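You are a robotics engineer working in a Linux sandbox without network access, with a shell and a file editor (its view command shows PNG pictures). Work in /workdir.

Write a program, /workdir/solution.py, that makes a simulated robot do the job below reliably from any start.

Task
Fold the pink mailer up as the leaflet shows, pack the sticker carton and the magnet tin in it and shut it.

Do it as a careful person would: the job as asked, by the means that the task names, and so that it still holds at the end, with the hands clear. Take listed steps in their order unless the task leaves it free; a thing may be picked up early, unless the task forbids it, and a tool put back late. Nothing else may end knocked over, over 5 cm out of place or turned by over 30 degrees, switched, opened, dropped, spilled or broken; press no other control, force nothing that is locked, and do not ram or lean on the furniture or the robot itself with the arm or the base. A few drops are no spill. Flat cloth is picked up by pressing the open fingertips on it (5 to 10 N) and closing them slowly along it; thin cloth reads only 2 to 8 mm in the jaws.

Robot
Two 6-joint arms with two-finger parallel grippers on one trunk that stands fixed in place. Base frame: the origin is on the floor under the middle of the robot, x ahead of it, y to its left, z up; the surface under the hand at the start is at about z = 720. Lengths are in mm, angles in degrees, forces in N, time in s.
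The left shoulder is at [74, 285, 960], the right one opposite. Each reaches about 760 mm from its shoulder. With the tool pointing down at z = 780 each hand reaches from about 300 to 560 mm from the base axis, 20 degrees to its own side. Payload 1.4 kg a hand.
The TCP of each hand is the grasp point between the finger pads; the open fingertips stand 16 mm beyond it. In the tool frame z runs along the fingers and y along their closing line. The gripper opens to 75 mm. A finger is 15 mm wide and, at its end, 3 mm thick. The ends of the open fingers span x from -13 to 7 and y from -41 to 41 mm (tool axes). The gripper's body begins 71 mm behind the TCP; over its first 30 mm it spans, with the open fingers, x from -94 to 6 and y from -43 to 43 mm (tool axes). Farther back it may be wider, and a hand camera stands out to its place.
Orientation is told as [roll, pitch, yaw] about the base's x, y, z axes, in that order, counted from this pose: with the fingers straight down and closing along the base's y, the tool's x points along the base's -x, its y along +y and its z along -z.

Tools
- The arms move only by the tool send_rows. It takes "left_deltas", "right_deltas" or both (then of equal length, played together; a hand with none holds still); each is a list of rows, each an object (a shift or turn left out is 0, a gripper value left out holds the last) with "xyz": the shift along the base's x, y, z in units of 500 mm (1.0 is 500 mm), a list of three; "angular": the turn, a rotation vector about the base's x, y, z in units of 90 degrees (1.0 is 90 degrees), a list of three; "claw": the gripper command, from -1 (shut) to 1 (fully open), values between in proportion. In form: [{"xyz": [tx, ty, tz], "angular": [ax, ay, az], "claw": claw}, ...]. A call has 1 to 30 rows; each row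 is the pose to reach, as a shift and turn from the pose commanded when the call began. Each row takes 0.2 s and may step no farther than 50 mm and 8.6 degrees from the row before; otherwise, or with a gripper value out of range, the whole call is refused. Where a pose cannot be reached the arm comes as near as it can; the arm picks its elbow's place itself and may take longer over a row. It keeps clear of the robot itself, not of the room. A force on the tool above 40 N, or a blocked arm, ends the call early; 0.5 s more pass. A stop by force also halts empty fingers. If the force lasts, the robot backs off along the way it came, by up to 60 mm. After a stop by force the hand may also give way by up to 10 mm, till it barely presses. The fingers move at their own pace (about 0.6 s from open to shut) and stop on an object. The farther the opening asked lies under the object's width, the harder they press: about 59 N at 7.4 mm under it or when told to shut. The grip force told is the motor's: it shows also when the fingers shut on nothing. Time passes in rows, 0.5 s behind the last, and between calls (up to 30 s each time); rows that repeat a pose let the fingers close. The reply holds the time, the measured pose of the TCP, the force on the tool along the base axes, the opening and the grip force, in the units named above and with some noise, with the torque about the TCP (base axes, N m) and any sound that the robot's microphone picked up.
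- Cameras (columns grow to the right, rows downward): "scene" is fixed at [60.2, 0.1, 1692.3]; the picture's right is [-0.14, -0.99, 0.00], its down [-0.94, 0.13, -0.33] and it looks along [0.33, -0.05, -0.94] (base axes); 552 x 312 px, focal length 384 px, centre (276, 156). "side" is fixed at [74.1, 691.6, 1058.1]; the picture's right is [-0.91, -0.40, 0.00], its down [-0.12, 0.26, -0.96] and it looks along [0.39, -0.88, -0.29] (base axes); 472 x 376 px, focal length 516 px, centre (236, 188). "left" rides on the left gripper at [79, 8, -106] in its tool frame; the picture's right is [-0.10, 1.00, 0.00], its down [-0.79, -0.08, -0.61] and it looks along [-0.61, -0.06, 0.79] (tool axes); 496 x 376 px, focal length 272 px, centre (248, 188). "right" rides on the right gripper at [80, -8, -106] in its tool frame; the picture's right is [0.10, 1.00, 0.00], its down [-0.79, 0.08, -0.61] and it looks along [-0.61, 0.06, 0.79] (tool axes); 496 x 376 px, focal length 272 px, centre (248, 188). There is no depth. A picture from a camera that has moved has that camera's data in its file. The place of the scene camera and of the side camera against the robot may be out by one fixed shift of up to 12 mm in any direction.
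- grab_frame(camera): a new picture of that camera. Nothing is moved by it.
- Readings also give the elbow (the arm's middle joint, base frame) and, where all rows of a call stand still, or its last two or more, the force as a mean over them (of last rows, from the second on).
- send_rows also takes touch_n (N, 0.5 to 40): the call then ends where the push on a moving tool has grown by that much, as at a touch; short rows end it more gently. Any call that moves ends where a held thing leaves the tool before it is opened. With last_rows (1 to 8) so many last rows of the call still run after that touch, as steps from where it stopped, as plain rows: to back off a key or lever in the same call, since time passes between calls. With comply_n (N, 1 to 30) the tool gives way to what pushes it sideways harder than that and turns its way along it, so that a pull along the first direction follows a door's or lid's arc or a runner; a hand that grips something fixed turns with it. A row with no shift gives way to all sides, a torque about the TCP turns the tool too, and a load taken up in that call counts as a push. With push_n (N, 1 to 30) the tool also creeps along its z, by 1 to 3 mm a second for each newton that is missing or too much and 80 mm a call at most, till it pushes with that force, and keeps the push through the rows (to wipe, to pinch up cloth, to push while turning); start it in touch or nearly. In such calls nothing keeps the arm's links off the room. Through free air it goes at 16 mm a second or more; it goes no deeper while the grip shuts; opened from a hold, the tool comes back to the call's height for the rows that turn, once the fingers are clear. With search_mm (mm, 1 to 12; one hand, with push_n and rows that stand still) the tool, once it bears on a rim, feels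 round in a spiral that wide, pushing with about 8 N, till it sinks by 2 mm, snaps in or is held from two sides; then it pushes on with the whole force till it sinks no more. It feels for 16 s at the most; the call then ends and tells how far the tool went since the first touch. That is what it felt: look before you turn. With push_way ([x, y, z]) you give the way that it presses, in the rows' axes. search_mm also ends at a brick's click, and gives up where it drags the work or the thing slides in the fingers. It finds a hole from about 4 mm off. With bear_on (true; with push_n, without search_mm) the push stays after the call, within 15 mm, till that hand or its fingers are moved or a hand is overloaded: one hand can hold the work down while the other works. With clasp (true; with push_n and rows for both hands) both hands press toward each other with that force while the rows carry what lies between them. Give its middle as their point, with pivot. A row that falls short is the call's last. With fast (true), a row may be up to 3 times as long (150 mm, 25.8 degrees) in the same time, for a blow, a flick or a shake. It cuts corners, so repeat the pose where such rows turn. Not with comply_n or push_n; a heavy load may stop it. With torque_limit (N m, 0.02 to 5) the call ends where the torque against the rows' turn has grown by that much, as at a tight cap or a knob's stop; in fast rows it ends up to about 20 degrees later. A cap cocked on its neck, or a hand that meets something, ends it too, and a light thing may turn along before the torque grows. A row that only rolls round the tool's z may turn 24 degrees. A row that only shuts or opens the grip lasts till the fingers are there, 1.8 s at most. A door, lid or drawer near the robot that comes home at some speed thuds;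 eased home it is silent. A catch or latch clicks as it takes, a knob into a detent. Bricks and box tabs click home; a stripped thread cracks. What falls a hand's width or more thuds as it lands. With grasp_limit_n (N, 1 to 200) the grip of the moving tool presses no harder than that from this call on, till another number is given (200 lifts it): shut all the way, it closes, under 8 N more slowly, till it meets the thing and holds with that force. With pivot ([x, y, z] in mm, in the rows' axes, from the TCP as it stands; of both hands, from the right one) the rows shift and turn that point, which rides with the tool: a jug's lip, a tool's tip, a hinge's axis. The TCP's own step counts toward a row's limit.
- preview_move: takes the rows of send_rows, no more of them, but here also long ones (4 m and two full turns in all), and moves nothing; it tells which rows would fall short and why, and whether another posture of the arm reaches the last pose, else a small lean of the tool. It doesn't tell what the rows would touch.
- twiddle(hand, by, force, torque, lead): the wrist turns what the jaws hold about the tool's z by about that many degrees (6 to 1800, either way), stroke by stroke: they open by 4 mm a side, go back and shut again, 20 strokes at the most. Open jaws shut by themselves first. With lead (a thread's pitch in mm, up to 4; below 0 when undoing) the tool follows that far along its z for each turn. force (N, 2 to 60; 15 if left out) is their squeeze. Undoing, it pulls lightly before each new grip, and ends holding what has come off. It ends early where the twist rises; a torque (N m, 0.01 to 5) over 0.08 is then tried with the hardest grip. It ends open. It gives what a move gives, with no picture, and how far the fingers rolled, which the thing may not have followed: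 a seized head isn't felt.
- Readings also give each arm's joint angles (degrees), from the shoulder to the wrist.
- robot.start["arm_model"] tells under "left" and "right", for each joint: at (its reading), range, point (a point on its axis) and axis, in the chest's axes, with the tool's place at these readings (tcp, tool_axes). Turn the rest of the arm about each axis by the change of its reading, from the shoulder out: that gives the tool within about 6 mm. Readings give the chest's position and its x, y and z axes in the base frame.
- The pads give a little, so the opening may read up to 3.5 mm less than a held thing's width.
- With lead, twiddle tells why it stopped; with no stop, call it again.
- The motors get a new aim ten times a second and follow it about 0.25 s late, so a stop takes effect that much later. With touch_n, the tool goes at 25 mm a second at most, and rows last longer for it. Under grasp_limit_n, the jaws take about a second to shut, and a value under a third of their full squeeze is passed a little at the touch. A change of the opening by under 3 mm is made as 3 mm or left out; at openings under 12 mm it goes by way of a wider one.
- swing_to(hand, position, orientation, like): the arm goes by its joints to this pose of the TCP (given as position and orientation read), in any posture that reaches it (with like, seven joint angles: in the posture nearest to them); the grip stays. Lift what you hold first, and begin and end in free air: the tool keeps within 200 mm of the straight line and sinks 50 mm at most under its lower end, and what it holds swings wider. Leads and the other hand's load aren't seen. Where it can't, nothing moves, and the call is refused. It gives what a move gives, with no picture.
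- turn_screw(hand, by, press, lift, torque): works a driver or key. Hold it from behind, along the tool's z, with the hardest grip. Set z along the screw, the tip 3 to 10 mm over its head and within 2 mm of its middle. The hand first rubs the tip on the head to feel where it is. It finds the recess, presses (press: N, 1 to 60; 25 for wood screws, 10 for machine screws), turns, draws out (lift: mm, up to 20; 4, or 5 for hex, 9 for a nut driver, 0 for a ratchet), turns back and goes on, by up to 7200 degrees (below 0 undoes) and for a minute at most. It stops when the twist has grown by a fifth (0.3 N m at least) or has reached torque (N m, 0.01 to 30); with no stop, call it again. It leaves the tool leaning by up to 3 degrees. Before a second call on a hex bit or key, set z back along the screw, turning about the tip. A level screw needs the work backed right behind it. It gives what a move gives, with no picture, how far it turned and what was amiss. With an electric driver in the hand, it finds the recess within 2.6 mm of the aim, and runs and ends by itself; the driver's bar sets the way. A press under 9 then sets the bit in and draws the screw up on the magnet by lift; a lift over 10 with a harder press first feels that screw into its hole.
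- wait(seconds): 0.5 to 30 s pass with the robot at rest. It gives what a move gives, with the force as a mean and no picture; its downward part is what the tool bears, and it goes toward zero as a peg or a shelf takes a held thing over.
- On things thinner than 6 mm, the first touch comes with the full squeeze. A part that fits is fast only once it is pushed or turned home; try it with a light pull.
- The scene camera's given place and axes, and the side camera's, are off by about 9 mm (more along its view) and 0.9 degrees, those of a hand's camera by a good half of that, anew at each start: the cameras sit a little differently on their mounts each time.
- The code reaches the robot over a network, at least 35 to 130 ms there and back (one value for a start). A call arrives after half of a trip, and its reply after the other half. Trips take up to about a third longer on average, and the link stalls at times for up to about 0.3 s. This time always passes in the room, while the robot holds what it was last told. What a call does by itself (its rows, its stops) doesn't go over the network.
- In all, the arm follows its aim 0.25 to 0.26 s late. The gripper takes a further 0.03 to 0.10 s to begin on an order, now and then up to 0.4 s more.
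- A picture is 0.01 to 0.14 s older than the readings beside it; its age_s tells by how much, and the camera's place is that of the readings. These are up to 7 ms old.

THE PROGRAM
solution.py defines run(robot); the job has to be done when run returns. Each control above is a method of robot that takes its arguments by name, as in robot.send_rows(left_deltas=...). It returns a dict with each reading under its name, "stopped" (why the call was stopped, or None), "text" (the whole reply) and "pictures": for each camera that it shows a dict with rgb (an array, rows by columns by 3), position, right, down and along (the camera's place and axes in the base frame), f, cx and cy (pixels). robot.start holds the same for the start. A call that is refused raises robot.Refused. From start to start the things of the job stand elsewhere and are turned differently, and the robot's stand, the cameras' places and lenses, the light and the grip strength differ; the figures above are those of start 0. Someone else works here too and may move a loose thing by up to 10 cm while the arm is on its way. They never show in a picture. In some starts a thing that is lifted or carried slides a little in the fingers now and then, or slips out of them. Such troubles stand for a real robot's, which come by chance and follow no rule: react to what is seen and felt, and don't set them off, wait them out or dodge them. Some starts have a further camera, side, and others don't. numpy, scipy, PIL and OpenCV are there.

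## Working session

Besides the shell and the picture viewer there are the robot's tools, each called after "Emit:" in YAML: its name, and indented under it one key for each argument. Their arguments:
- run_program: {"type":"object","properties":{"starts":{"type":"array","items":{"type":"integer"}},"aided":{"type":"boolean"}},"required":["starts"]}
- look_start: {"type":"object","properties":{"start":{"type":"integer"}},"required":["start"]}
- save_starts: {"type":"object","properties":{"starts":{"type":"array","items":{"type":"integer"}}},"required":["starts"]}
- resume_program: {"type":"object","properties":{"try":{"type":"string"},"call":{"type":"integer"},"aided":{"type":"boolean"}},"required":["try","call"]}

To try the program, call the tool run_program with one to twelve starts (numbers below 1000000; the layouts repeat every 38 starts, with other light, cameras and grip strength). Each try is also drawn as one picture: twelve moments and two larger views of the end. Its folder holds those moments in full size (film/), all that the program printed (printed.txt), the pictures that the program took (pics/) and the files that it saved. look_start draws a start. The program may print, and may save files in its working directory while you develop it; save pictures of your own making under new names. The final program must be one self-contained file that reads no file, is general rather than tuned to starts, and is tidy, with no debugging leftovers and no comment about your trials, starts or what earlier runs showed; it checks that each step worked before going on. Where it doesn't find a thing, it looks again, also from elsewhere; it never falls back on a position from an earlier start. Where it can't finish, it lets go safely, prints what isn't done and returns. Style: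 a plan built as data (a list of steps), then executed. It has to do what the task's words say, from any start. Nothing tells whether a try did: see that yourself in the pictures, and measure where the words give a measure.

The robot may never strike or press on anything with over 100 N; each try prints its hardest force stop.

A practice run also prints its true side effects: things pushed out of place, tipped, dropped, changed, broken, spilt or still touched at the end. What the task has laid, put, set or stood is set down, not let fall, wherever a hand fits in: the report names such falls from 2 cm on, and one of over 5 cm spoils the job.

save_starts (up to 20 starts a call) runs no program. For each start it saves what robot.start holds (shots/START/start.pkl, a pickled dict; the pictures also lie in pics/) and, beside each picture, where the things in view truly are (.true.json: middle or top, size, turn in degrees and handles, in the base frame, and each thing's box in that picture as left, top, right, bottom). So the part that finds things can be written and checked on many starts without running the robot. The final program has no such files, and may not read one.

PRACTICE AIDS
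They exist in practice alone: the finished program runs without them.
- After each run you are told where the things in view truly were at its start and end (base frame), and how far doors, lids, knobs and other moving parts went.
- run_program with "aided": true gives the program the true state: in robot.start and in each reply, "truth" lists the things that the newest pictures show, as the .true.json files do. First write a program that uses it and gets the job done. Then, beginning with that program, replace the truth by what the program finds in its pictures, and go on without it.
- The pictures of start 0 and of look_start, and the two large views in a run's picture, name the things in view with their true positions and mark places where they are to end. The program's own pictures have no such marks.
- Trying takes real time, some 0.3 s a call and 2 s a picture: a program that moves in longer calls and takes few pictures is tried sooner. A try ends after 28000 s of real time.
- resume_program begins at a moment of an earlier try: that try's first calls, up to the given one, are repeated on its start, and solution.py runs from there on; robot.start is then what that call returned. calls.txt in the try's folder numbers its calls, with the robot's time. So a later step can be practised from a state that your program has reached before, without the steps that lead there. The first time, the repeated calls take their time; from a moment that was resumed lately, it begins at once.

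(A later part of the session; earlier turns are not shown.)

```bash
cd /workdir && ls && ls dev src runs | head -150 && wc -l src/*
```

```text
dev
pics
runs
shots
solution.py
src
src_old
start0
v
dev:
b.sh
base0.py
build.sh
cal_a.py
cal_b.py
cal_c.py
dev_geo.py
dev_tab.py
dry.py
e1.py
e10.py
e11.py
e12.py
e13.py
e14.py
e15.py
e16.py
e17.py
e18.py
e19.py
e2.py
e20.py
e21.py
e22.py
e23.py
e24.py
e25.py
e26.py
e27.py
e28.py
e29.py
e3.py
e4.py
e5.py
e6.py
e7.py
e8.py
e9.py
harness.py
kfit.py
kin0.py
mont.py
off.py
util.py
x.py
x_old.py

runs:
003_start24
004_start24
005_start24
005_start4
006_start24
007_start24
008_start24
009_start24
010_start24
011_start24
012_start19
013_start19
014_start19
015_start19
016_start19
017_start19
018_start19
019_start19
020_start19
021_start14
021_start29
021_start32
022_start14
023_start14
024_start19
025_start19
026_start19
027_start19
028_start19
029_start19
030_start19
031_start19
032_start19
033_start19
034_start19
035_start19
036_start19
037_start19
038_start19
039_start19
040_start19
041_start19
042_start19
043_start19
044_start19
045_start19
046_start19
047_start19
048_start19
049_start19
050_start19
051_start19
052_start19
053_start19
054_start19
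055_start19

src:
10_geometry.py
20_vision.py
30_arms.py
40_calibrate.py
50_job.py
60_folding.py
  140 src/10_geometry.py
  289 src/20_vision.py
  268 src/30_arms.py
  103 src/40_calibrate.py
  117 src/50_job.py
  241 src/60_folding.py
 1158 total
```

```bash
cd /workdir && cat src/10_geometry.py src/30_arms.py
```

```text
import contextlib
import re
from collections import namedtuple

import cv2
import numpy as np
from scipy.optimize import least_squares
from scipy.spatial.distance import cdist
from scipy.spatial.transform import Rotation

# ---------------------------------------------------------------- frames

TABLE_Z = 720.0
UP = np.array([0.0, 0.0, 1.0])
TOOL_DOWN = np.diag([-1.0, 1.0, -1.0])
HANDS = ("left", "right")


def unit(v):
    v = np.asarray(v, float)
    return v / np.linalg.norm(v)


def turn(axis, degrees):
    return cv2.Rodrigues(unit(axis) * np.radians(degrees))[0]


def frame(rotation=None, position=(0, 0, 0)):
    result = np.eye(4)
    if rotation is not None:
        result[:3, :3] = rotation
    result[:3, 3] = position
    return result


def inverse(f):
    return frame(f[:3, :3].T, -f[:3, :3].T @ f[:3, 3])


def apply(f, points):
    return np.asarray(points, float) @ f[:3, :3].T + f[:3, 3]


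def twist(x):
    """The frame given by a rotation vector in degrees and a shift."""
    return frame(cv2.Rodrigues(np.radians(np.asarray(x[:3], float)))[0], x[3:6])


def turn_about(point, axis, degrees):
    rotation = turn(axis, degrees)
    return frame(rotation, point - rotation @ np.asarray(point, float))


def on_table(x, y, yaw):
    return frame(turn(UP, yaw), (x, y, TABLE_Z))


def yaw_of(f):
    return np.degrees(np.arctan2(f[1, 0], f[0, 0]))


def wrap(degrees):
    return (degrees + 180.0) % 360.0 - 180.0


# ---------------------------------------------------------------- the mailer
# The mailer's frame lies on the table under the middle of its floor, with x
# along its long side and y toward the lid. Outlines are those of the flat blank.

CARD = 2.6
FLOOR_X, FLOOR_Y, WALL = 93.1, 56.5, 59.2
EAR_X, EAR_END = 89.9, 142.2
TOP_X, INNER_X, INNER_END = 152.3, 159.2, 217.0
LID_Y, TUCK_Y, TUCK_END = 115.7, 225.3, 278.0
WING_X, WING_END = 82.0, 131.7
SLOT_X, SLOT_Y = (84.3, 88.7), (18.0, 42.0)


def mirrored(points, sx=1, sy=1):
    return [(sx * x, sy * y) for x, y in points]


def both_halves(points):
    return points + mirrored(points, sx=-1)[::-1]


def mailer_panels():
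    """name: (parent, a point of the hinge, the way from the hinge into the panel, outline)."""
    notch = [(10 * np.sin(a), -LID_Y + 10 * np.cos(a)) for a in np.radians([90, 68, 45, 22, 1])]
    corner = [(58.5 + 19 * np.cos(a), TUCK_END - 19 + 19 * np.sin(a)) for a in np.radians([0, 22, 45, 68, 90])]
    panels = {
        "floor": (None, None, None, both_halves([(FLOOR_X, -FLOOR_Y), (FLOOR_X, FLOOR_Y)])),
        "front": ("floor", (0, -FLOOR_Y), (0, -1), both_halves([(EAR_X, -FLOOR_Y), (EAR_X, -LID_Y)] + notch)),
        "back": ("floor", (0, FLOOR_Y), (0, 1), both_halves([(EAR_X, FLOOR_Y), (EAR_X, LID_Y)])),
        "lid": ("back", (0, LID_Y), (0, 1), both_halves([(WING_X, LID_Y), (WING_X, TUCK_Y)])),
        "tuck": ("lid", (0, TUCK_Y), (0, 1), both_halves([(77.5, TUCK_Y)] + corner)),
    }
    ear = [(EAR_X, 59.8), (138.5, 60.6), (EAR_END, 64.5), (EAR_END, 97.8), (117.3, 111.8), (EAR_X, 113.8)]
    wing = [(WING_X, 117.8), (94, 120.7), (104, 127.2), (113.8, 136.6), (123.7, 151), (WING_END, 164),
            (WING_END, 200.8), (WING_X, 218.3)]
    for s, side in ((-1, "left"), (1, "right")):
        def strip(x0, y0, x1, y1):
            return mirrored([(x0, -y0), (x1, -y1), (x1, y1), (x0, y0)], s)
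        panels[side + " outer"] = ("floor", (s * FLOOR_X, 0), (s, 0), strip(FLOOR_X, 58, TOP_X, 58))
        panels[side + " top"] = (side + " outer", (s * TOP_X, 0), (s, 0), strip(TOP_X, 54.8, INNER_X, 54.6))
        panels[side + " inner"] = (side + " top", (s * INNER_X, 0), (s, 0), strip(INNER_X, 54.6, INNER_END, 51.8))
        panels[side + " front ear"] = ("front", (s * EAR_X, 0), (s, 0), mirrored(ear, s, -1))
        panels[side + " back ear"] = ("back", (s * EAR_X, 0), (s, 0), mirrored(ear, s))
        panels[side + " wing"] = ("lid", (s * WING_X, 0), (s, 0), mirrored(wing, s))
    return panels


PANELS = mailer_panels()
SLOTS = [mirrored([(SLOT_X[0], SLOT_Y[0]), (SLOT_X[1], SLOT_Y[0]), (SLOT_X[1], SLOT_Y[1]), (SLOT_X[0], SLOT_Y[1])],
                  sx, sy) for sx in (-1, 1) for sy in (-1, 1)]


NAMES = list(PANELS)


class Mailer:
    """Where the mailer lies and how far each crease is folded, named by the panel beyond it."""

    def __init__(self, place, angles=None):
        self.place = place
        self.angles = dict.fromkeys(NAMES[1:], 0.0) | (angles or {})

    def but(self, angles=None, place=None):
        return Mailer(self.place if place is None else place, self.angles | (angles or {}))

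    def frames(self):
        """For each panel, the frame that takes it from the flat blank to where it is."""
        frames = {"floor": self.place}
        for name, angle in self.angles.items():
            parent, hinge, way, _ = PANELS[name]
            frames[name] = frames[parent] @ turn_about((*hinge, CARD / 2), (way[1], -way[0], 0), angle)
        return frames

    def outlines(self):
        return [apply(f, [(x, y, CARD / 2) for x, y in PANELS[name][3]]) for name, f in self.frames().items()]

# ---------------------------------------------------------------- the arms

JOINT_RANGE = np.array([[-148, 173], [-88, 118], [20, 175], [-88, 88], [2, 178], [-118, 118]], float)
JOINT_STIFFNESS = np.array([80, 80, 80, 10, 10, 10]) * 1000.0
JOINT_FRICTION = np.array([4, 5, 4, 1, 0.7, 0.5])
UPPER_ARM, FOREARM, FOREARM_RISE, WRIST = 264.0, 245.0, 60.0, 74.0
WRIST_TO_TCP = np.array([44.0, 0.0, 166.3])
TIP = np.array([0.5, 0.0, 16.0])
FULL_WIDTH = 75.0


class Trouble(Exception):
    """A step that could not be done."""


def spin(axis, degrees):
    """A turn about one of the three coordinate axes."""
    c, s = np.cos(np.radians(degrees)), np.sin(np.radians(degrees))
    i, j = (axis + 1) % 3, (axis + 2) % 3
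    rotation = np.eye(3)
    rotation[i, i], rotation[i, j], rotation[j, i], rotation[j, j] = c, -s, s, c
    return rotation


def arm_links(side, q):
    """The frames of turret, upper arm, forearm, wrist, hand and tool; side is 1 on the left and -1 on the right."""
    steps = (((60, 300 * side, 960), 2, -side * q[0]), ((20, 0, 0), 1, q[1]), ((0, 0, UPPER_ARM), 1, q[2]),
             ((-FOREARM_RISE, 0, FOREARM), 1, q[3]), ((0, 0, WRIST), 0, side * (90 - q[4])))
    links = [np.eye(4)]
    for shift, axis, angle in steps:
        links.append(links[-1] @ frame(spin(axis, angle), shift))
    roll = spin(2, -side * q[5])
    return links[1:] + [links[-1] @ frame(roll, roll @ WRIST_TO_TCP)]


def arm_joints(side, tool):
    """The joint angles that put the tool there, or None beyond the arm's length."""
    x, z = tool[:3, 0], tool[:3, 2]
    wrist = apply(tool, -WRIST_TO_TCP) - (60, 300 * side, 960)
    heading = np.arctan2(wrist[1], wrist[0])
    out, across = np.array([np.cos(heading), np.sin(heading), 0]), np.array([-np.sin(heading), np.cos(heading), 0])
    pitch = np.arctan2(z @ out, z[2]) % (2 * np.pi)
    inward = np.cos(pitch) * out - np.sin(pitch) * UP
    roll = np.arctan2(np.cross(z, inward) @ x, inward @ x)
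    r, h = wrist @ out - WRIST * np.sin(pitch) - 20, wrist[2] - WRIST * np.cos(pitch)
    a, b, d = UPPER_ARM, np.hypot(FOREARM, FOREARM_RISE), np.hypot(r, h)
    if not 60 < d < a + b:
        return None
    shoulder = np.arctan2(r, h) - np.arccos((a * a + d * d - b * b) / (2 * a * d))
    elbow = np.pi - np.arccos((a * a + b * b - d * d) / (2 * a * b)) + np.arctan2(FOREARM_RISE, FOREARM)
    return np.degrees([-side * heading, shoulder, elbow, pitch - shoulder - elbow,
                       np.pi / 2 + side * np.arcsin(np.clip(z @ across, -1, 1)), -side * roll])


HAND_BALLS = np.array([(-70, 18, -92, 27), (-70, -18, -92, 27), (-18, 18, -92, 27), (-18, -18, -92, 27), (-44, 0, -122, 44),
                       (-44, 0, -166, 50), (86, 0, -116, 28), (35, 0, -105, 16)], float)
FINGER_BALLS = np.array([(0, 2, 8, 8), (-8, 3, -10, 15), (-20, 8, -34, 20), (-12, 12, -58, 19), (-42, 12, -52, 19),
                        (-72, 12, -62, 19)], float)


def arm_balls(side, q, width):
    """The arm as balls: middle and radius."""
    links = arm_links(side, q)
    hand = np.vstack([HAND_BALLS] + [(FINGER_BALLS + (0, width / 2, 0, 0)) * (1, s, 1, 1) for s in (-1, 1)])
    joints = [links[1][:3, 3], links[2][:3, 3], apply(links[2], (-60, 0, 50)), links[3][:3, 3], links[4][:3, 3]]
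    limbs = [(*(a + (b - a) * k / n), radius) for a, b, radius, n in zip(joints, joints[1:], (50, 50, 40, 48), (7, 2, 6, 2))
             for k in range(n)]
    return np.vstack([np.column_stack([apply(links[-1], hand[:, :3]), hand[:, 3]]), limbs])


def tool_at(tip, pointing, camera_side):
    """The tool's frame with the middle of the fingertips at a point."""
    z = unit(pointing)
    x = unit(camera_side - z * np.dot(camera_side, z))
    rotation = np.column_stack([x, np.cross(z, x), z])
    return frame(rotation, tip - rotation @ TIP)


def shifted(f, shift):
    return frame(f[:3, :3], f[:3, 3] + shift)


def between(a, b, share):
    rotation = cv2.Rodrigues(cv2.Rodrigues(b[:3, :3] @ a[:3, :3].T)[0] * share)[0] @ a[:3, :3]
    return frame(rotation, a[:3, 3] + share * (b[:3, 3] - a[:3, 3]))


def apart(a, b):
    """The distance and the angle between two frames."""
    cosine = (np.trace(b[:3, :3] @ a[:3, :3].T) - 1) / 2
    return np.linalg.norm(b[:3, 3] - a[:3, 3]), np.degrees(np.arccos(np.clip(cosine, -1, 1)))


def read_pose(reply, hand):
    rotation = Rotation.from_euler("xyz", reply[hand + "_orientation"], degrees=True).as_matrix()
    return frame(rotation @ TOOL_DOWN, reply[hand + "_position"])


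class Arm:
    """One arm: what it reads, what it was told, and how the truth differs from both."""

    def __init__(self, name, start):
        self.name, self.side = name, 1 if name == "left" else -1
        self.offsets, self.shift = np.zeros(6), np.zeros(3)
        self.read(start)
        self.command, self.opening = self.reading, FULL_WIDTH
        self.mount = inverse(self.reading) @ Picture(start["pictures"][name]).camera

    def read(self, reply):
        self.reading = read_pose(reply, self.name)
        self.width, self.grip = reply[self.name + "_width"], reply[self.name + "_grip_force"]
        self.force = np.array(reply[self.name + "_ft_force"])

    def at_joints(self, q):
        return shifted(arm_links(self.side, q + self.offsets)[-1], self.shift)

    def as_true(self, tool):
        q = arm_joints(self.side, tool)
        return tool if q is None else self.at_joints(q)

    def joints_for(self, pose):
        q = arm_joints(self.side, shifted(pose, -self.shift))
        return None if q is None else q - self.offsets

    @property
    def pose(self):
        return self.as_true(self.reading)

    @property
    def aim(self):
        return self.as_true(self.command)

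    @property
    def tip(self):
        return apply(self.pose, TIP)

    def balls(self, pose=None, width=None):
        q = self.joints_for(self.pose if pose is None else pose)
        return arm_balls(self.side, q + self.offsets, self.width if width is None else width) + (*self.shift, 0)

    def levers(self, q):
        tip = apply(self.at_joints(q), TIP)
        return np.array([apply(self.at_joints(q + 0.01 * step), TIP) - tip for step in np.eye(6)]) / np.radians(0.01)

    def pressing(self, pose, force):
        """The aim at which the soft arm, held at a pose, presses with a force at its fingertips."""
        q = self.joints_for(pose)
        if q is None:
            raise Trouble(f"the {self.name} hand cannot reach")
        return self.at_joints(q + np.degrees(self.levers(q) @ force / JOINT_STIFFNESS))

    def push(self):
        """The force with which the fingertips press, told by how far the joints lag."""
        q = self.joints_for(self.pose)
        torques = np.radians(self.joints_for(self.aim) - q) * JOINT_STIFFNESS
        return np.linalg.lstsq(self.levers(q) / JOINT_FRICTION[:, None], torques / JOINT_FRICTION, rcond=None)[0]

    def margin(self, pose):
        """How many degrees the joints stay inside their ranges at a true pose."""
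        q = self.joints_for(pose)
        return -90.0 if q is None else min((q - JOINT_RANGE[:, 0]).min(), (JOINT_RANGE[:, 1] - q).min())


class Rig:
    """Moves the hands along true poses and takes pictures with true camera places."""

    def __init__(self, robot):
        self.robot = robot
        self.arms = {name: Arm(name, robot.start) for name in HANDS}
        self.scene_fix, self.levels, self.clicks = np.eye(4), {}, 0

    def take(self, reply):
        self.clicks += sum(line.count("click") for line in reply["text"].splitlines() if line.startswith("heard"))
        for arm in self.arms.values():
            arm.read(reply)
        return reply

    def move(self, paths, step=40.0, swing=8.0, hold=0, carrying=False, **options):
        """Plays {hand: [pose or (pose, opening), ...]} together. Tells why it stopped early, or None."""
        legs = max(len(path) for path in paths.values())
        now = {name: (self.arms[name].aim, self.arms[name].opening) for name in paths}
        rows = {name: [] for name in paths}
        for leg in range(legs):
            goals = {name: path[min(leg, len(path) - 1)] for name, path in paths.items()}
            goals = {name: goal if isinstance(goal, tuple) else (goal, now[name][1]) for name, goal in goals.items()}
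            gaps = np.array([apart(now[name][0], goals[name][0]) for name in paths])
            count = max(1, int(np.ceil((gaps / (step, swing)).max() - 1e-3)))
            for name in paths:
                (a, open_a), (b, open_b) = now[name], goals[name]
                rows[name] += [(between(a, b, share), open_a + share * (open_b - open_a))
                               for share in np.arange(1, count + 1) / count]
            now = goals
        for name in paths:
            rows[name] += rows[name][-1:] * hold
            if min(self.arms[name].margin(pose) for pose, _ in rows[name]) < -3:
                raise Trouble(f"the {name} hand cannot reach")
        for first in range(0, len(rows[name]), 30):
            stopped = self.send({name: rows[name][first:first + 30] for name in paths}, options)
            if stopped and "left the tool" in stopped and not carrying:
                done = first + int(re.search(r"row (\d+)", stopped + " row 1")[1]) - 1
                return self.move({name: rows[name][done:] for name in paths}, step, swing, **options)
            if stopped:
                return stopped
        return None

    def travel(self, hand, poses, opening):
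        """Takes a hand through some poses by its joints, and lets it come to rest."""
        arm = self.arms[hand]
        path, joints = [], [arm.joints_for(pose) for pose in [arm.aim] + poses]
        for a, b in zip(joints, joints[1:]):
            fine = [arm.at_joints(a + share * (b - a)) for share in np.linspace(0, 1, 9)]
            count = int(8 * max((np.array(apart(p, q)) / (45, 8)).max() for p, q in zip(fine, fine[1:]))) + 1
            path += [(arm.at_joints(a + (k + 1) / count * (b - a)), opening) for k in range(count)]
        return self.move({hand: path}, step=48, swing=8.4, hold=1)

    def send(self, rows, options):
        deltas, ends = {}, {}
        for name, poses in rows.items():
            arm = self.arms[name]
            deltas[name + "_deltas"] = []
            for pose, opening in poses:
                goal = arm_links(arm.side, arm.joints_for(pose))[-1]
                swing = Rotation.from_matrix(goal[:3, :3] @ arm.command[:3, :3].T).as_rotvec(degrees=True)
                deltas[name + "_deltas"].append({"xyz": ((goal[:3, 3] - arm.command[:3, 3]) / 500).tolist(),
                                                 "angular": (swing / 90).tolist(),
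                                                 "claw": float(np.clip(2 * opening / FULL_WIDTH - 1, -1, 1))})
            ends[name] = (goal, opening)
        reply = self.take(self.robot.send_rows(**deltas, **options))
        resting = {name: [(arm.aim, arm.opening)] for name, arm in self.arms.items() if name not in rows}
        for name, arm in self.arms.items():
            arm.command, arm.opening = ends.get(name, (arm.command, arm.opening))
            if reply["stopped"] or f"{name} hand out of reach" in reply["text"]:
                self.aim_anew(arm, reply)
        if resting and "left the tool" in (reply["stopped"] or ""):
            self.move(resting, step=12)
        return reply["stopped"]

    def aim_anew(self, arm, reply):
        """After a call that ended early, tells an arm to stay where it reads, so that its command is known again."""
        arm.command = read_pose(reply, arm.name)
        arm.opening = min(arm.opening, arm.width) if reply[arm.name + "_grip_force"] > 4 else arm.width
        with contextlib.suppress(self.robot.Refused):
            self.take(self.robot.swing_to(hand=arm.name, position=reply[arm.name + "_position"],
                                          orientation=reply[arm.name + "_orientation"],
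                                          like=reply[arm.name + "_joint angles"]))

    def settle(self, goals, within=0.8, tries=3):
        """Trims the commands of hands in free air till they truly stand at their goals."""
        for _ in range(tries):
            errors = {name: goal[:3, 3] - self.arms[name].pose[:3, 3] for name, goal in goals.items()}
            errors = {name: error for name, error in errors.items() if np.linalg.norm(error) > within}
            if not errors:
                break
            self.move({name: [frame(goals[name][:3, :3], self.arms[name].aim[:3, 3] + error)]
                       for name, error in errors.items()})

    def look(self, name):
        picture = Picture(self.robot.grab_frame(camera=name)["pictures"][name], self.levels.get(name))
        if name in self.arms:
            picture.camera = self.arms[name].pose @ self.arms[name].mount
            hide_gripper(picture, self.arms[name].pose, self.arms[name].width, 6)
        else:
            picture.camera, picture.slack = self.scene_fix @ picture.camera, (0.05, 1.0)
        for arm in self.arms.values():
            if arm.name != name:
                hide_balls(picture, arm.balls())
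        return picture
```

```bash
cd /workdir && cat src/50_job.py src/60_folding.py
```

```text
# ---------------------------------------------------------------- keeping track and keeping clear

BEAM_X, BEAM_TOP = 160.0, 875.0
CARD_GRID = np.array([(x, y, CARD / 2) for x in np.arange(-216, 217, 12.0) for y in np.arange(-114, 280, 12.0)])
CARD_PANEL = np.concatenate([panel_at(CARD_GRID[:, :2]).astype(int) - 1, RIM_PANEL[::3]])
CARD_GRID = np.vstack([CARD_GRID, RIM_POINT[::3] + CARD / 2 * UP])[CARD_PANEL >= 0]
CARD_PANEL = CARD_PANEL[CARD_PANEL >= 0]


def card_points(mailer):
    return placed(np.array(list(mailer.frames().values())), CARD_PANEL, CARD_GRID)


def gap(balls, others):
    return (cdist(balls[:, :3], others[:, :3]) - balls[:, 3:] - others[:, 3]).min()


def beam_gap(balls):
    hand = balls[:len(HAND_BALLS) + 2 * len(FINGER_BALLS)]
    return (np.hypot(np.maximum(hand[:, 0] - BEAM_X, 0), np.maximum(hand[:, 2] - BEAM_TOP, 0)) - hand[:, 3]).min()


def other(hand):
    return HANDS[1 - HANDS.index(hand)]


class Job:
    """The robot and what it knows of the things on the table."""

    def __init__(self, robot):
        self.rig = Rig(robot)
        self.arms = self.rig.arms
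        self.mailer = None

    def obstacles(self):
        if self.mailer is None:
            return np.zeros((1, 4))
        return np.pad(card_points(self.mailer), ((0, 0), (0, 1)), constant_values=3)

    def room(self, hand, pose, width, obstacles):
        balls = self.arms[hand].balls(pose, width)
        return min(gap(balls, obstacles), beam_gap(balls) + 10, (balls[:, 2] - balls[:, 3]).min() - TABLE_Z)

    def route(self, hand, goal, width):
        """The shortest of some ways by the joints to a pose that keeps clear of everything."""
        arm = self.arms[hand]
        obstacles = np.vstack([self.obstacles(), self.arms[other(hand)].balls()])
        start, width = arm.aim, max(width, arm.opening)
        needed = min(20, self.room(hand, start, width, obstacles) - 2, self.room(hand, goal, width, obstacles) - 2)

        def ways_out(pose):
            shifts = [(0, 0, 70), (0, 0, 150), (-30, 0, 220), -80 * pose[:3, 2], (0, 110 * arm.side, 60), (-60, 60 * arm.side, 60)]
            return [[]] + [[via] for via in (shifted(pose, shift) for shift in shifts) if arm.margin(via) > 0]

        def length(poses):
            return sum(np.linalg.norm(b[:3, 3] - a[:3, 3]) + 20 for a, b in zip([start] + poses, poses))

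        routes = [first + middle + last + [goal] for first in ways_out(start) for last in ways_out(goal)
                  for middle in ([], [shifted(PARKED[hand], (0, 0, 60))])]
        best = (-np.inf, None)
        for poses in sorted(routes, key=length):
            joints = [arm.joints_for(pose) for pose in [start] + poses]
            least = np.inf
            for q in (a + share * (b - a) for a, b in zip(joints, joints[1:]) for share in np.arange(1, 13) / 12):
                least = min(least, self.room(hand, arm.at_joints(q), width, obstacles))
                if least < best[0]:
                    break
            if least >= needed:
                return poses
            if least > best[0]:
                best = (least, poses)
        print("tight route", hand, best[0], needed)
        return best[1]

    def go(self, hand, pose, width=None):
        """Takes a hand through free air to a pose."""
        arm = self.arms[hand]
        width = arm.opening if width is None else width
        if arm.margin(pose) < -3:
            raise Trouble(f"the {hand} hand cannot reach")
        if np.any(np.array(apart(arm.aim, pose)) > 0.5) or width != arm.opening:
            if self.rig.travel(hand, self.route(hand, pose, width), width):
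                raise Trouble(f"the {hand} hand met something on its way")

    def watch(self, hand, target=None):
        """Takes a hand to where its camera looks at the mailer from its own side."""
        arm = self.arms[hand]
        target = apply(self.mailer.place, (0, 15, 40)) if target is None else target
        obstacles = np.vstack([self.obstacles(), self.arms[other(hand)].balls()])
        for distance in range(340, 560, 25):
            for ahead in (0.15, 0.4, -0.1, 0.7):
                pose = tool_at(target, (ahead, -0.75 * arm.side, -1), np.array([-1.0, 0.3 * arm.side, 0]))
                eye = target - distance * pose[:3, :3] @ unit([-0.35, 0, 0.94])
                pose = shifted(pose, eye - apply(pose, arm.mount[:3, 3]))
                if arm.margin(pose) > 5 and self.room(hand, pose, FULL_WIDTH, obstacles) > 45:
                    return self.go(hand, pose)
        return self.go(hand, PARKED[hand])

    def track(self, cameras=("scene", "left", "right"), choices=None, loose=None):
        """Looks at the mailer, and takes over its place and the best of some choices of angles."""
        for hand in HANDS:
            if hand in cameras:
                self.watch(hand)
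        pictures = [self.rig.look(name) for name in cameras]
        loose = {name: 3.0 for name, angle in self.mailer.angles.items() if angle} | (loose or {})
        fits = []
        for reach, turns in ((0, None), (40, np.arange(-15, 16, 3)), (140, np.arange(-60, 61, 4))):
            guess = search_mailer(pictures[0], self.mailer, reach, turns) if reach else self.mailer
            for group in choices or []:
                guess = scan_creases(pictures, guess, group)
            fits.append(Fit(pictures, guess, loose=loose))
            if fits[-1].share() > 0.7:
                break
        fit = max(fits, key=Fit.share)
        self.mailer = fit.mailer
        return fit

# ---------------------------------------------------------------- strokes
# Strokes are told in the mailer's frame, mirrored so that x points to one chosen end of it. An attitude is how far
# the wrist leans toward that end and toward the front, and how far the camera is turned from the front to that end.

NO_FORCE = np.zeros(3)
Key = namedtuple("Key", "tip attitude width force", defaults=(0.0, NO_FORCE))
END = {"left": -1, "right": 1}
OUT, BACK = np.array([1.0, 0.0, 0.0]), np.array([0.0, 1.0, 0.0])


def ray(way, angle, length=1.0, toward=UP):
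    """A way turned toward another, square to it, by an angle."""
    return length * (np.cos(np.radians(angle)) * way + np.sin(np.radians(angle)) * toward)


def across(way, lean):
    """The attitude in which the fingers close along a way and the wrist leans that way."""
    return lean * way[0], -lean * way[1], 90 * abs(way[1])


class Hand:
    """One hand at work on the mailer as it lies now."""

    def __init__(self, job, name, end=None):
        self.job, self.rig, self.name, self.arm = job, job.rig, name, job.arms[name]
        self.mirror = np.array([end or END[name], 1, 1])

    def pose(self, key, place=None):
        lean, pitch, roll = np.radians(key.attitude)
        return (self.job.mailer.place if place is None else place) @ tool_at(
            self.mirror * key.tip, self.mirror * (-np.tan(lean), np.tan(pitch), -1),
            self.mirror * (np.sin(roll), -np.cos(roll), 0))

    @property
    def tip(self):
        return self.mirror * apply(inverse(self.job.mailer.place), self.arm.tip)

    @property
    def push(self):
        return self.mirror * (self.arm.push() @ self.job.mailer.place[:3, :3])

    def stroke(self, keys, step=10.0, **options):
        axes = self.job.mailer.place[:3, :3] * self.mirror
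        path = [(self.arm.pressing(self.pose(key), axes @ key.force), key.width) for key in keys]
        if self.rig.move({self.name: path}, step=step, **options):
            raise Trouble(f"the {self.name} hand was stopped")

    def follow(self, keys, most=6.0):
        """Goes through some poses one by one, each time with the force that the last one took."""
        for key in keys:
            force = self.push
            self.stroke([key._replace(force=key.force + force * min(1, most / (np.linalg.norm(force) + 1e-6)))])

    def reach(self, key, back=45.0):
        """Comes to a pose in free air along the fingers."""
        pose = self.pose(key)
        self.job.go(self.name, shifted(pose, -back * pose[:3, 2]), key.width)
        self.stroke([key], 15)
        self.rig.settle({self.name: pose}, 1.5)

    def set_down(self, key):
        """Sets the fingertips down and keeps them pressed there."""
        free = key._replace(force=NO_FORCE)
        self.reach(free._replace(tip=key.tip + 10 * UP), 40)
        self.stroke([free._replace(tip=key.tip - 3 * UP), key], 6)

    def withdraw(self, back=70.0, width=None):
        """Stops pressing and draws the fingers straight back."""
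        pose = self.arm.pose
        if width is not None:
            self.rig.move({self.name: [pose]}, step=15)
            self.grip(width)
        self.rig.move({self.name: [pose, shifted(pose, -back * pose[:3, 2])]}, step=15)

    def grip(self, width, **options):
        self.rig.move({self.name: [(self.arm.aim, width)]}, hold=2, **options)

    def sweep(self, crease, way, end, radius, lean, most=22.0):
        """Pushes a flap round its crease with the fingertips, leading them by the force it takes. Tells how far it got."""
        angle = -90.0
        for _ in range(30):
            offset = self.tip - crease
            angle, last = (np.degrees(np.arctan2(offset @ UP, offset @ way)) + 60) % 360 - 60, angle
            force = max(0.0, self.push @ ray(way, angle + 90))
            if angle > end - 2 or force > most:
                break
            lead, more = (14, 0.5) if angle > last + 7 else (7, 2.5)
            self.stroke([Key(crease + ray(way, a, radius(a)), across(way, lean(a)), 0, ray(way, a + 82, force + more))
                         for a in np.linspace(angle, min(angle + lead, end + 2), 3)[1:]], 8)
        return angle

    def rock(self, crease, way, length):
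        """Raises a flat flap a little: one finger stands beside its crease, the other takes its edge, and the hand rocks."""
        def key(angle, span, width=0.0, force=27.0):
            inner = crease + (length - min(span, 71)) * way
            return Key(inner + ray(way, angle, span / 2), across(way, -angle), width, -force * UP)

        self.set_down(key(-3, FULL_WIDTH, FULL_WIDTH))
        self.stroke([key(-3, 69)], hold=4, grasp_limit_n=16)
        for angle in (8, 16, 24, 31):
            self.stroke([key(angle, 67)], 6, swing=4)
        self.stroke([key(31, 68, FULL_WIDTH, 8)], hold=2, grasp_limit_n=200)
        self.stroke([Key(key(31, 68).tip + 8 * way + rise * UP, across(way, lean), FULL_WIDTH)
                     for rise, lean in ((25, -25), (55, -5))], 30)

    def slip_under(self, crease, way, length, lean):
        """Slides the shut fingers along the table under the edge of a flap that is raised a little."""
        self.reach(Key(crease + (length + 16) * way + 10 * UP, across(way, lean)), 35)
        self.stroke([Key(crease + (length + out) * way + CARD / 2 * UP, across(way, lean)) for out in (11, -14)], 7)


# ---------------------------------------------------------------- folding

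def ramp(*points):
    return lambda angle: np.interp(angle, *zip(*points))


def hold(hand, tip, way, lean, against):
    """Holds the mailer down against a hand that works on a flap lying that way."""
    hand.set_down(Key(tip + CARD * UP, across(-way, lean), 0, against * way - 28 * UP))


def lay_over(hand, crease, way, lean):
    """Pushes a wall over till it lies nearly flat on the floor, so that it springs back to upright."""
    hand.sweep(crease, way, 166, ramp((0, 50), (60, 45)), lean, most=24)
    hand.stroke([Key(crease + ray(way, angle, 45), across(way, lean(angle))) for angle in range(160, 50, -20)], 9)


def raise_front(job, holder, worker):
    crease, way = np.array([25, -FLOOR_Y, 0]), -BACK
    worker.rock(crease, way, WALL)
    job.mailer = job.mailer.but({"front": 15.0})
    hold(holder, np.array([25, 28, 0]), way, 30, 3)
    worker.slip_under(crease, way, WALL, 50)
    lay_over(worker, crease, way, ramp((20, 50), (80, 38)))
    job.mailer = job.mailer.but({"front": 90.0, "left front ear": -42.0, "right front ear": -42.0})
    worker.withdraw()
    holder.withdraw()


def raise_back(job, holder, worker):
    crease, way, attitude = np.array([25, FLOOR_Y, 0]), BACK, across(BACK, 45)
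    worker.rock(np.array([25, TUCK_Y, 0]), way, TUCK_END - TUCK_Y)
    job.mailer = job.mailer.but({"tuck": 15.0})
    hold(holder, np.array([25, -16, 0]), way, 15, 6)
    worker.slip_under(crease, way, TUCK_END - FLOOR_Y - 3, 45)
    worker.sweep(crease, way, 95, ramp((0, 200), (30, 190), (60, 165)), ramp((0, 45)))
    worker.stroke([Key(crease + ray(way, angle, radius), attitude) for angle, radius in ((60, 165), (25, 165), (10, 110))], 20)
    worker.stroke([Key(crease + ray(way, 15, 50), attitude)], 15)
    lay_over(worker, crease, way, ramp((0, 45)))
    worker.stroke([Key(crease + out * way + 25 * UP, attitude) for out in (110, 200)], 20)
    job.mailer = job.mailer.but({"back": 85.0, "lid": -30.0})
    holder.withdraw(90)


def hold_floor(holder):
    holder.set_down(Key(np.array([42, -12, CARD]), (0, 18, 0), 30, -25 * UP))


def fold_ear(job, hand, wall):
    """Pushes an ear round, low down so that its wall is not tilted, till it lies nearly against the wall."""
    name, away = f"{hand.name} {wall} ear", BACK if wall == "back" else -BACK
    hinge = EAR_X * OUT + FLOOR_Y * away + ray(away, job.mailer.angles[wall], 14)

    def key(angle, force=0.0, off=7.0, radius=38.0):
        attitudes = ((50, 0, 0), (50, 30, -25), (32, 40, 25)) if wall == "back" else ((45, 15, 20), (45, 10, -20), (45, 10, -20))
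        attitude = [np.interp(angle, (0, 90, 160), column) for column in zip(*attitudes)]
        push = ray(OUT, angle + 90, 1, -away)
        return Key(hinge + ray(OUT, angle, radius, -away) - off * push, attitude, 0, force * push)

    splay = (EAR_END - EAR_X) * np.sin(np.radians(max(0, -job.mailer.angles[name])))
    outside = key(0, off=splay + 25, radius=27)
    hand.reach(outside if wall == "back" else outside._replace(attitude=(38, 10, 80)))
    hand.stroke([key(0, 0.5, 15, 30)] + [key(angle, 0.5 + angle / 100) for angle in range(16, 161, 16)])
    hand.stroke([key(angle) for angle in (140, 120, 100, 80, 60)] + [key(55, off=35)], 15)
    job.mailer = job.mailer.but({name: 85.0})


def hold_ear(job, holder):
    """Takes a back ear, stands the back wall upright with it and presses the mailer down."""
    angle, crease = job.mailer.angles[f"{holder.name} back ear"], FLOOR_Y * BACK + CARD / 2 * UP

    def key(wall, width, force=NO_FORCE, lean=0.0):
        tip = turn(OUT, wall - 90) @ (EAR_X * OUT + ray(OUT, angle, 34, -BACK) + CARD / 2 * UP)
        return Key(crease + tip, (lean, wall - 70, 90 - angle), width, force)

    wall = min(job.mailer.angles["back"], 86)
    holder.reach(key(wall, 26), 70)
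    holder.stroke([key(wall, 0.5)], hold=3)
    holder.stroke([key(90, 0.5, -3 * UP), key(90, 0.5, -18 * UP, -3)], 6, swing=4)
    job.mailer = job.mailer.but({"back": 90.0})


def cup(outer, roll, width=None, lean=None, force=NO_FORCE, radius=34.0):
    """The key with one fingertip on the side's inner wall and the other behind its outer wall, or at a width and lean."""
    inner = FLOOR_X * OUT + ray(OUT, outer, WALL) + ray(OUT, outer + roll / 2, INNER_X - TOP_X) + ray(OUT, outer + roll, radius)
    inner += ray(OUT, outer + roll - 90, CARD / 2) + CARD / 2 * UP
    if width is None:
        span = (FLOOR_X + CARD / 2) * OUT + ray(OUT, outer, 27) - inner
        width, lean = np.linalg.norm(span), np.degrees(np.arctan2(-span[2], span[0]))
    return Key(inner + ray(OUT, -lean, width / 2), (lean, 12, 0), width, force)


def peel(hand, crease, way, length):
    """Creases a flat flap by the friction of the shut fingertips on its edge, so that it stays raised a little."""
    attitude = across(way, 4)
    hand.set_down(Key(crease + (length + 11) * way, attitude, 0, -5 * UP))
    edge = crease + (length + 2.5) * way
    hand.stroke([Key(edge, attitude, 0, force) for force in (-3 * way - 5 * UP, -8 * way - 5 * UP, -8 * way)], 7)
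    for angles in ((5, 10, 18), (28, 38), (48, 58), (68,)):
      hand.stroke([Key(crease + ray(way, angle, length + 2.5), attitude, 0, ray(way, angle, -8) + ray(way, angle + 90, 1.5))
                 for angle in angles], 7)
    hand.stroke([Key(crease + ray(way, angle, length + out), attitude) for angle, out in ((66, 6), (45, 22))], 12)


def roll_side(job, hand):
    """Raises a side's outer wall, rolls its inner wall over the ears and presses the tabs into their slots."""
    def astride(width, height, down=0.0):
        return Key(np.array([FLOOR_X + CARD / 2 - width / 2, 0, height]), (0, 12, 0), width, -down * UP)

    peel(hand, (TOP_X + INNER_X) / 2 * OUT, OUT, 61)
    job.mailer = job.mailer.but({f"{hand.name} top": 15.0, f"{hand.name} inner": 15.0})
    hand.slip_under((TOP_X + INNER_X) / 2 * OUT, OUT, 61, 50)
    hand.stroke([cup(8, 30, 0, 50, -OUT), cup(25, 30, 0, 50, -2 * OUT)])
    hand.follow([cup(50, 35, 0, 52), cup(68, 40, 30, 55), cup(80, 50, 55, 55), cup(85, 65, 62, 55)]
                + [cup(*angles) for angles in ((86, 80), (87, 95), (87, 110), (88, 125), (90, 140), (90, 152))])
    hand.stroke([astride(32, 22, 5), astride(32, 15, 3)])
    hand.stroke([astride(14, 15)._replace(width=32)])
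    hand.grip(7.3)
    if hand.arm.width < 8.2:
        return hand.withdraw(68, 20)
    clicks = job.rig.clicks
    for down in (10, 16, 21, 26):
        hand.stroke([astride(9.5, 8, down)._replace(width=7.3)])
        if job.rig.clicks > clicks or hand.tip[2] < 6:
            break
    hand.withdraw(68, 20)
    hand.set_down(Key(np.array([88.5, 0, 63]), (0, 12, 0), 0, -20 * UP))
    hand.withdraw(30)
    job.mailer = job.mailer.but({f"{hand.name} {part}": 90.0 for part in ("outer", "top", "inner")})
```

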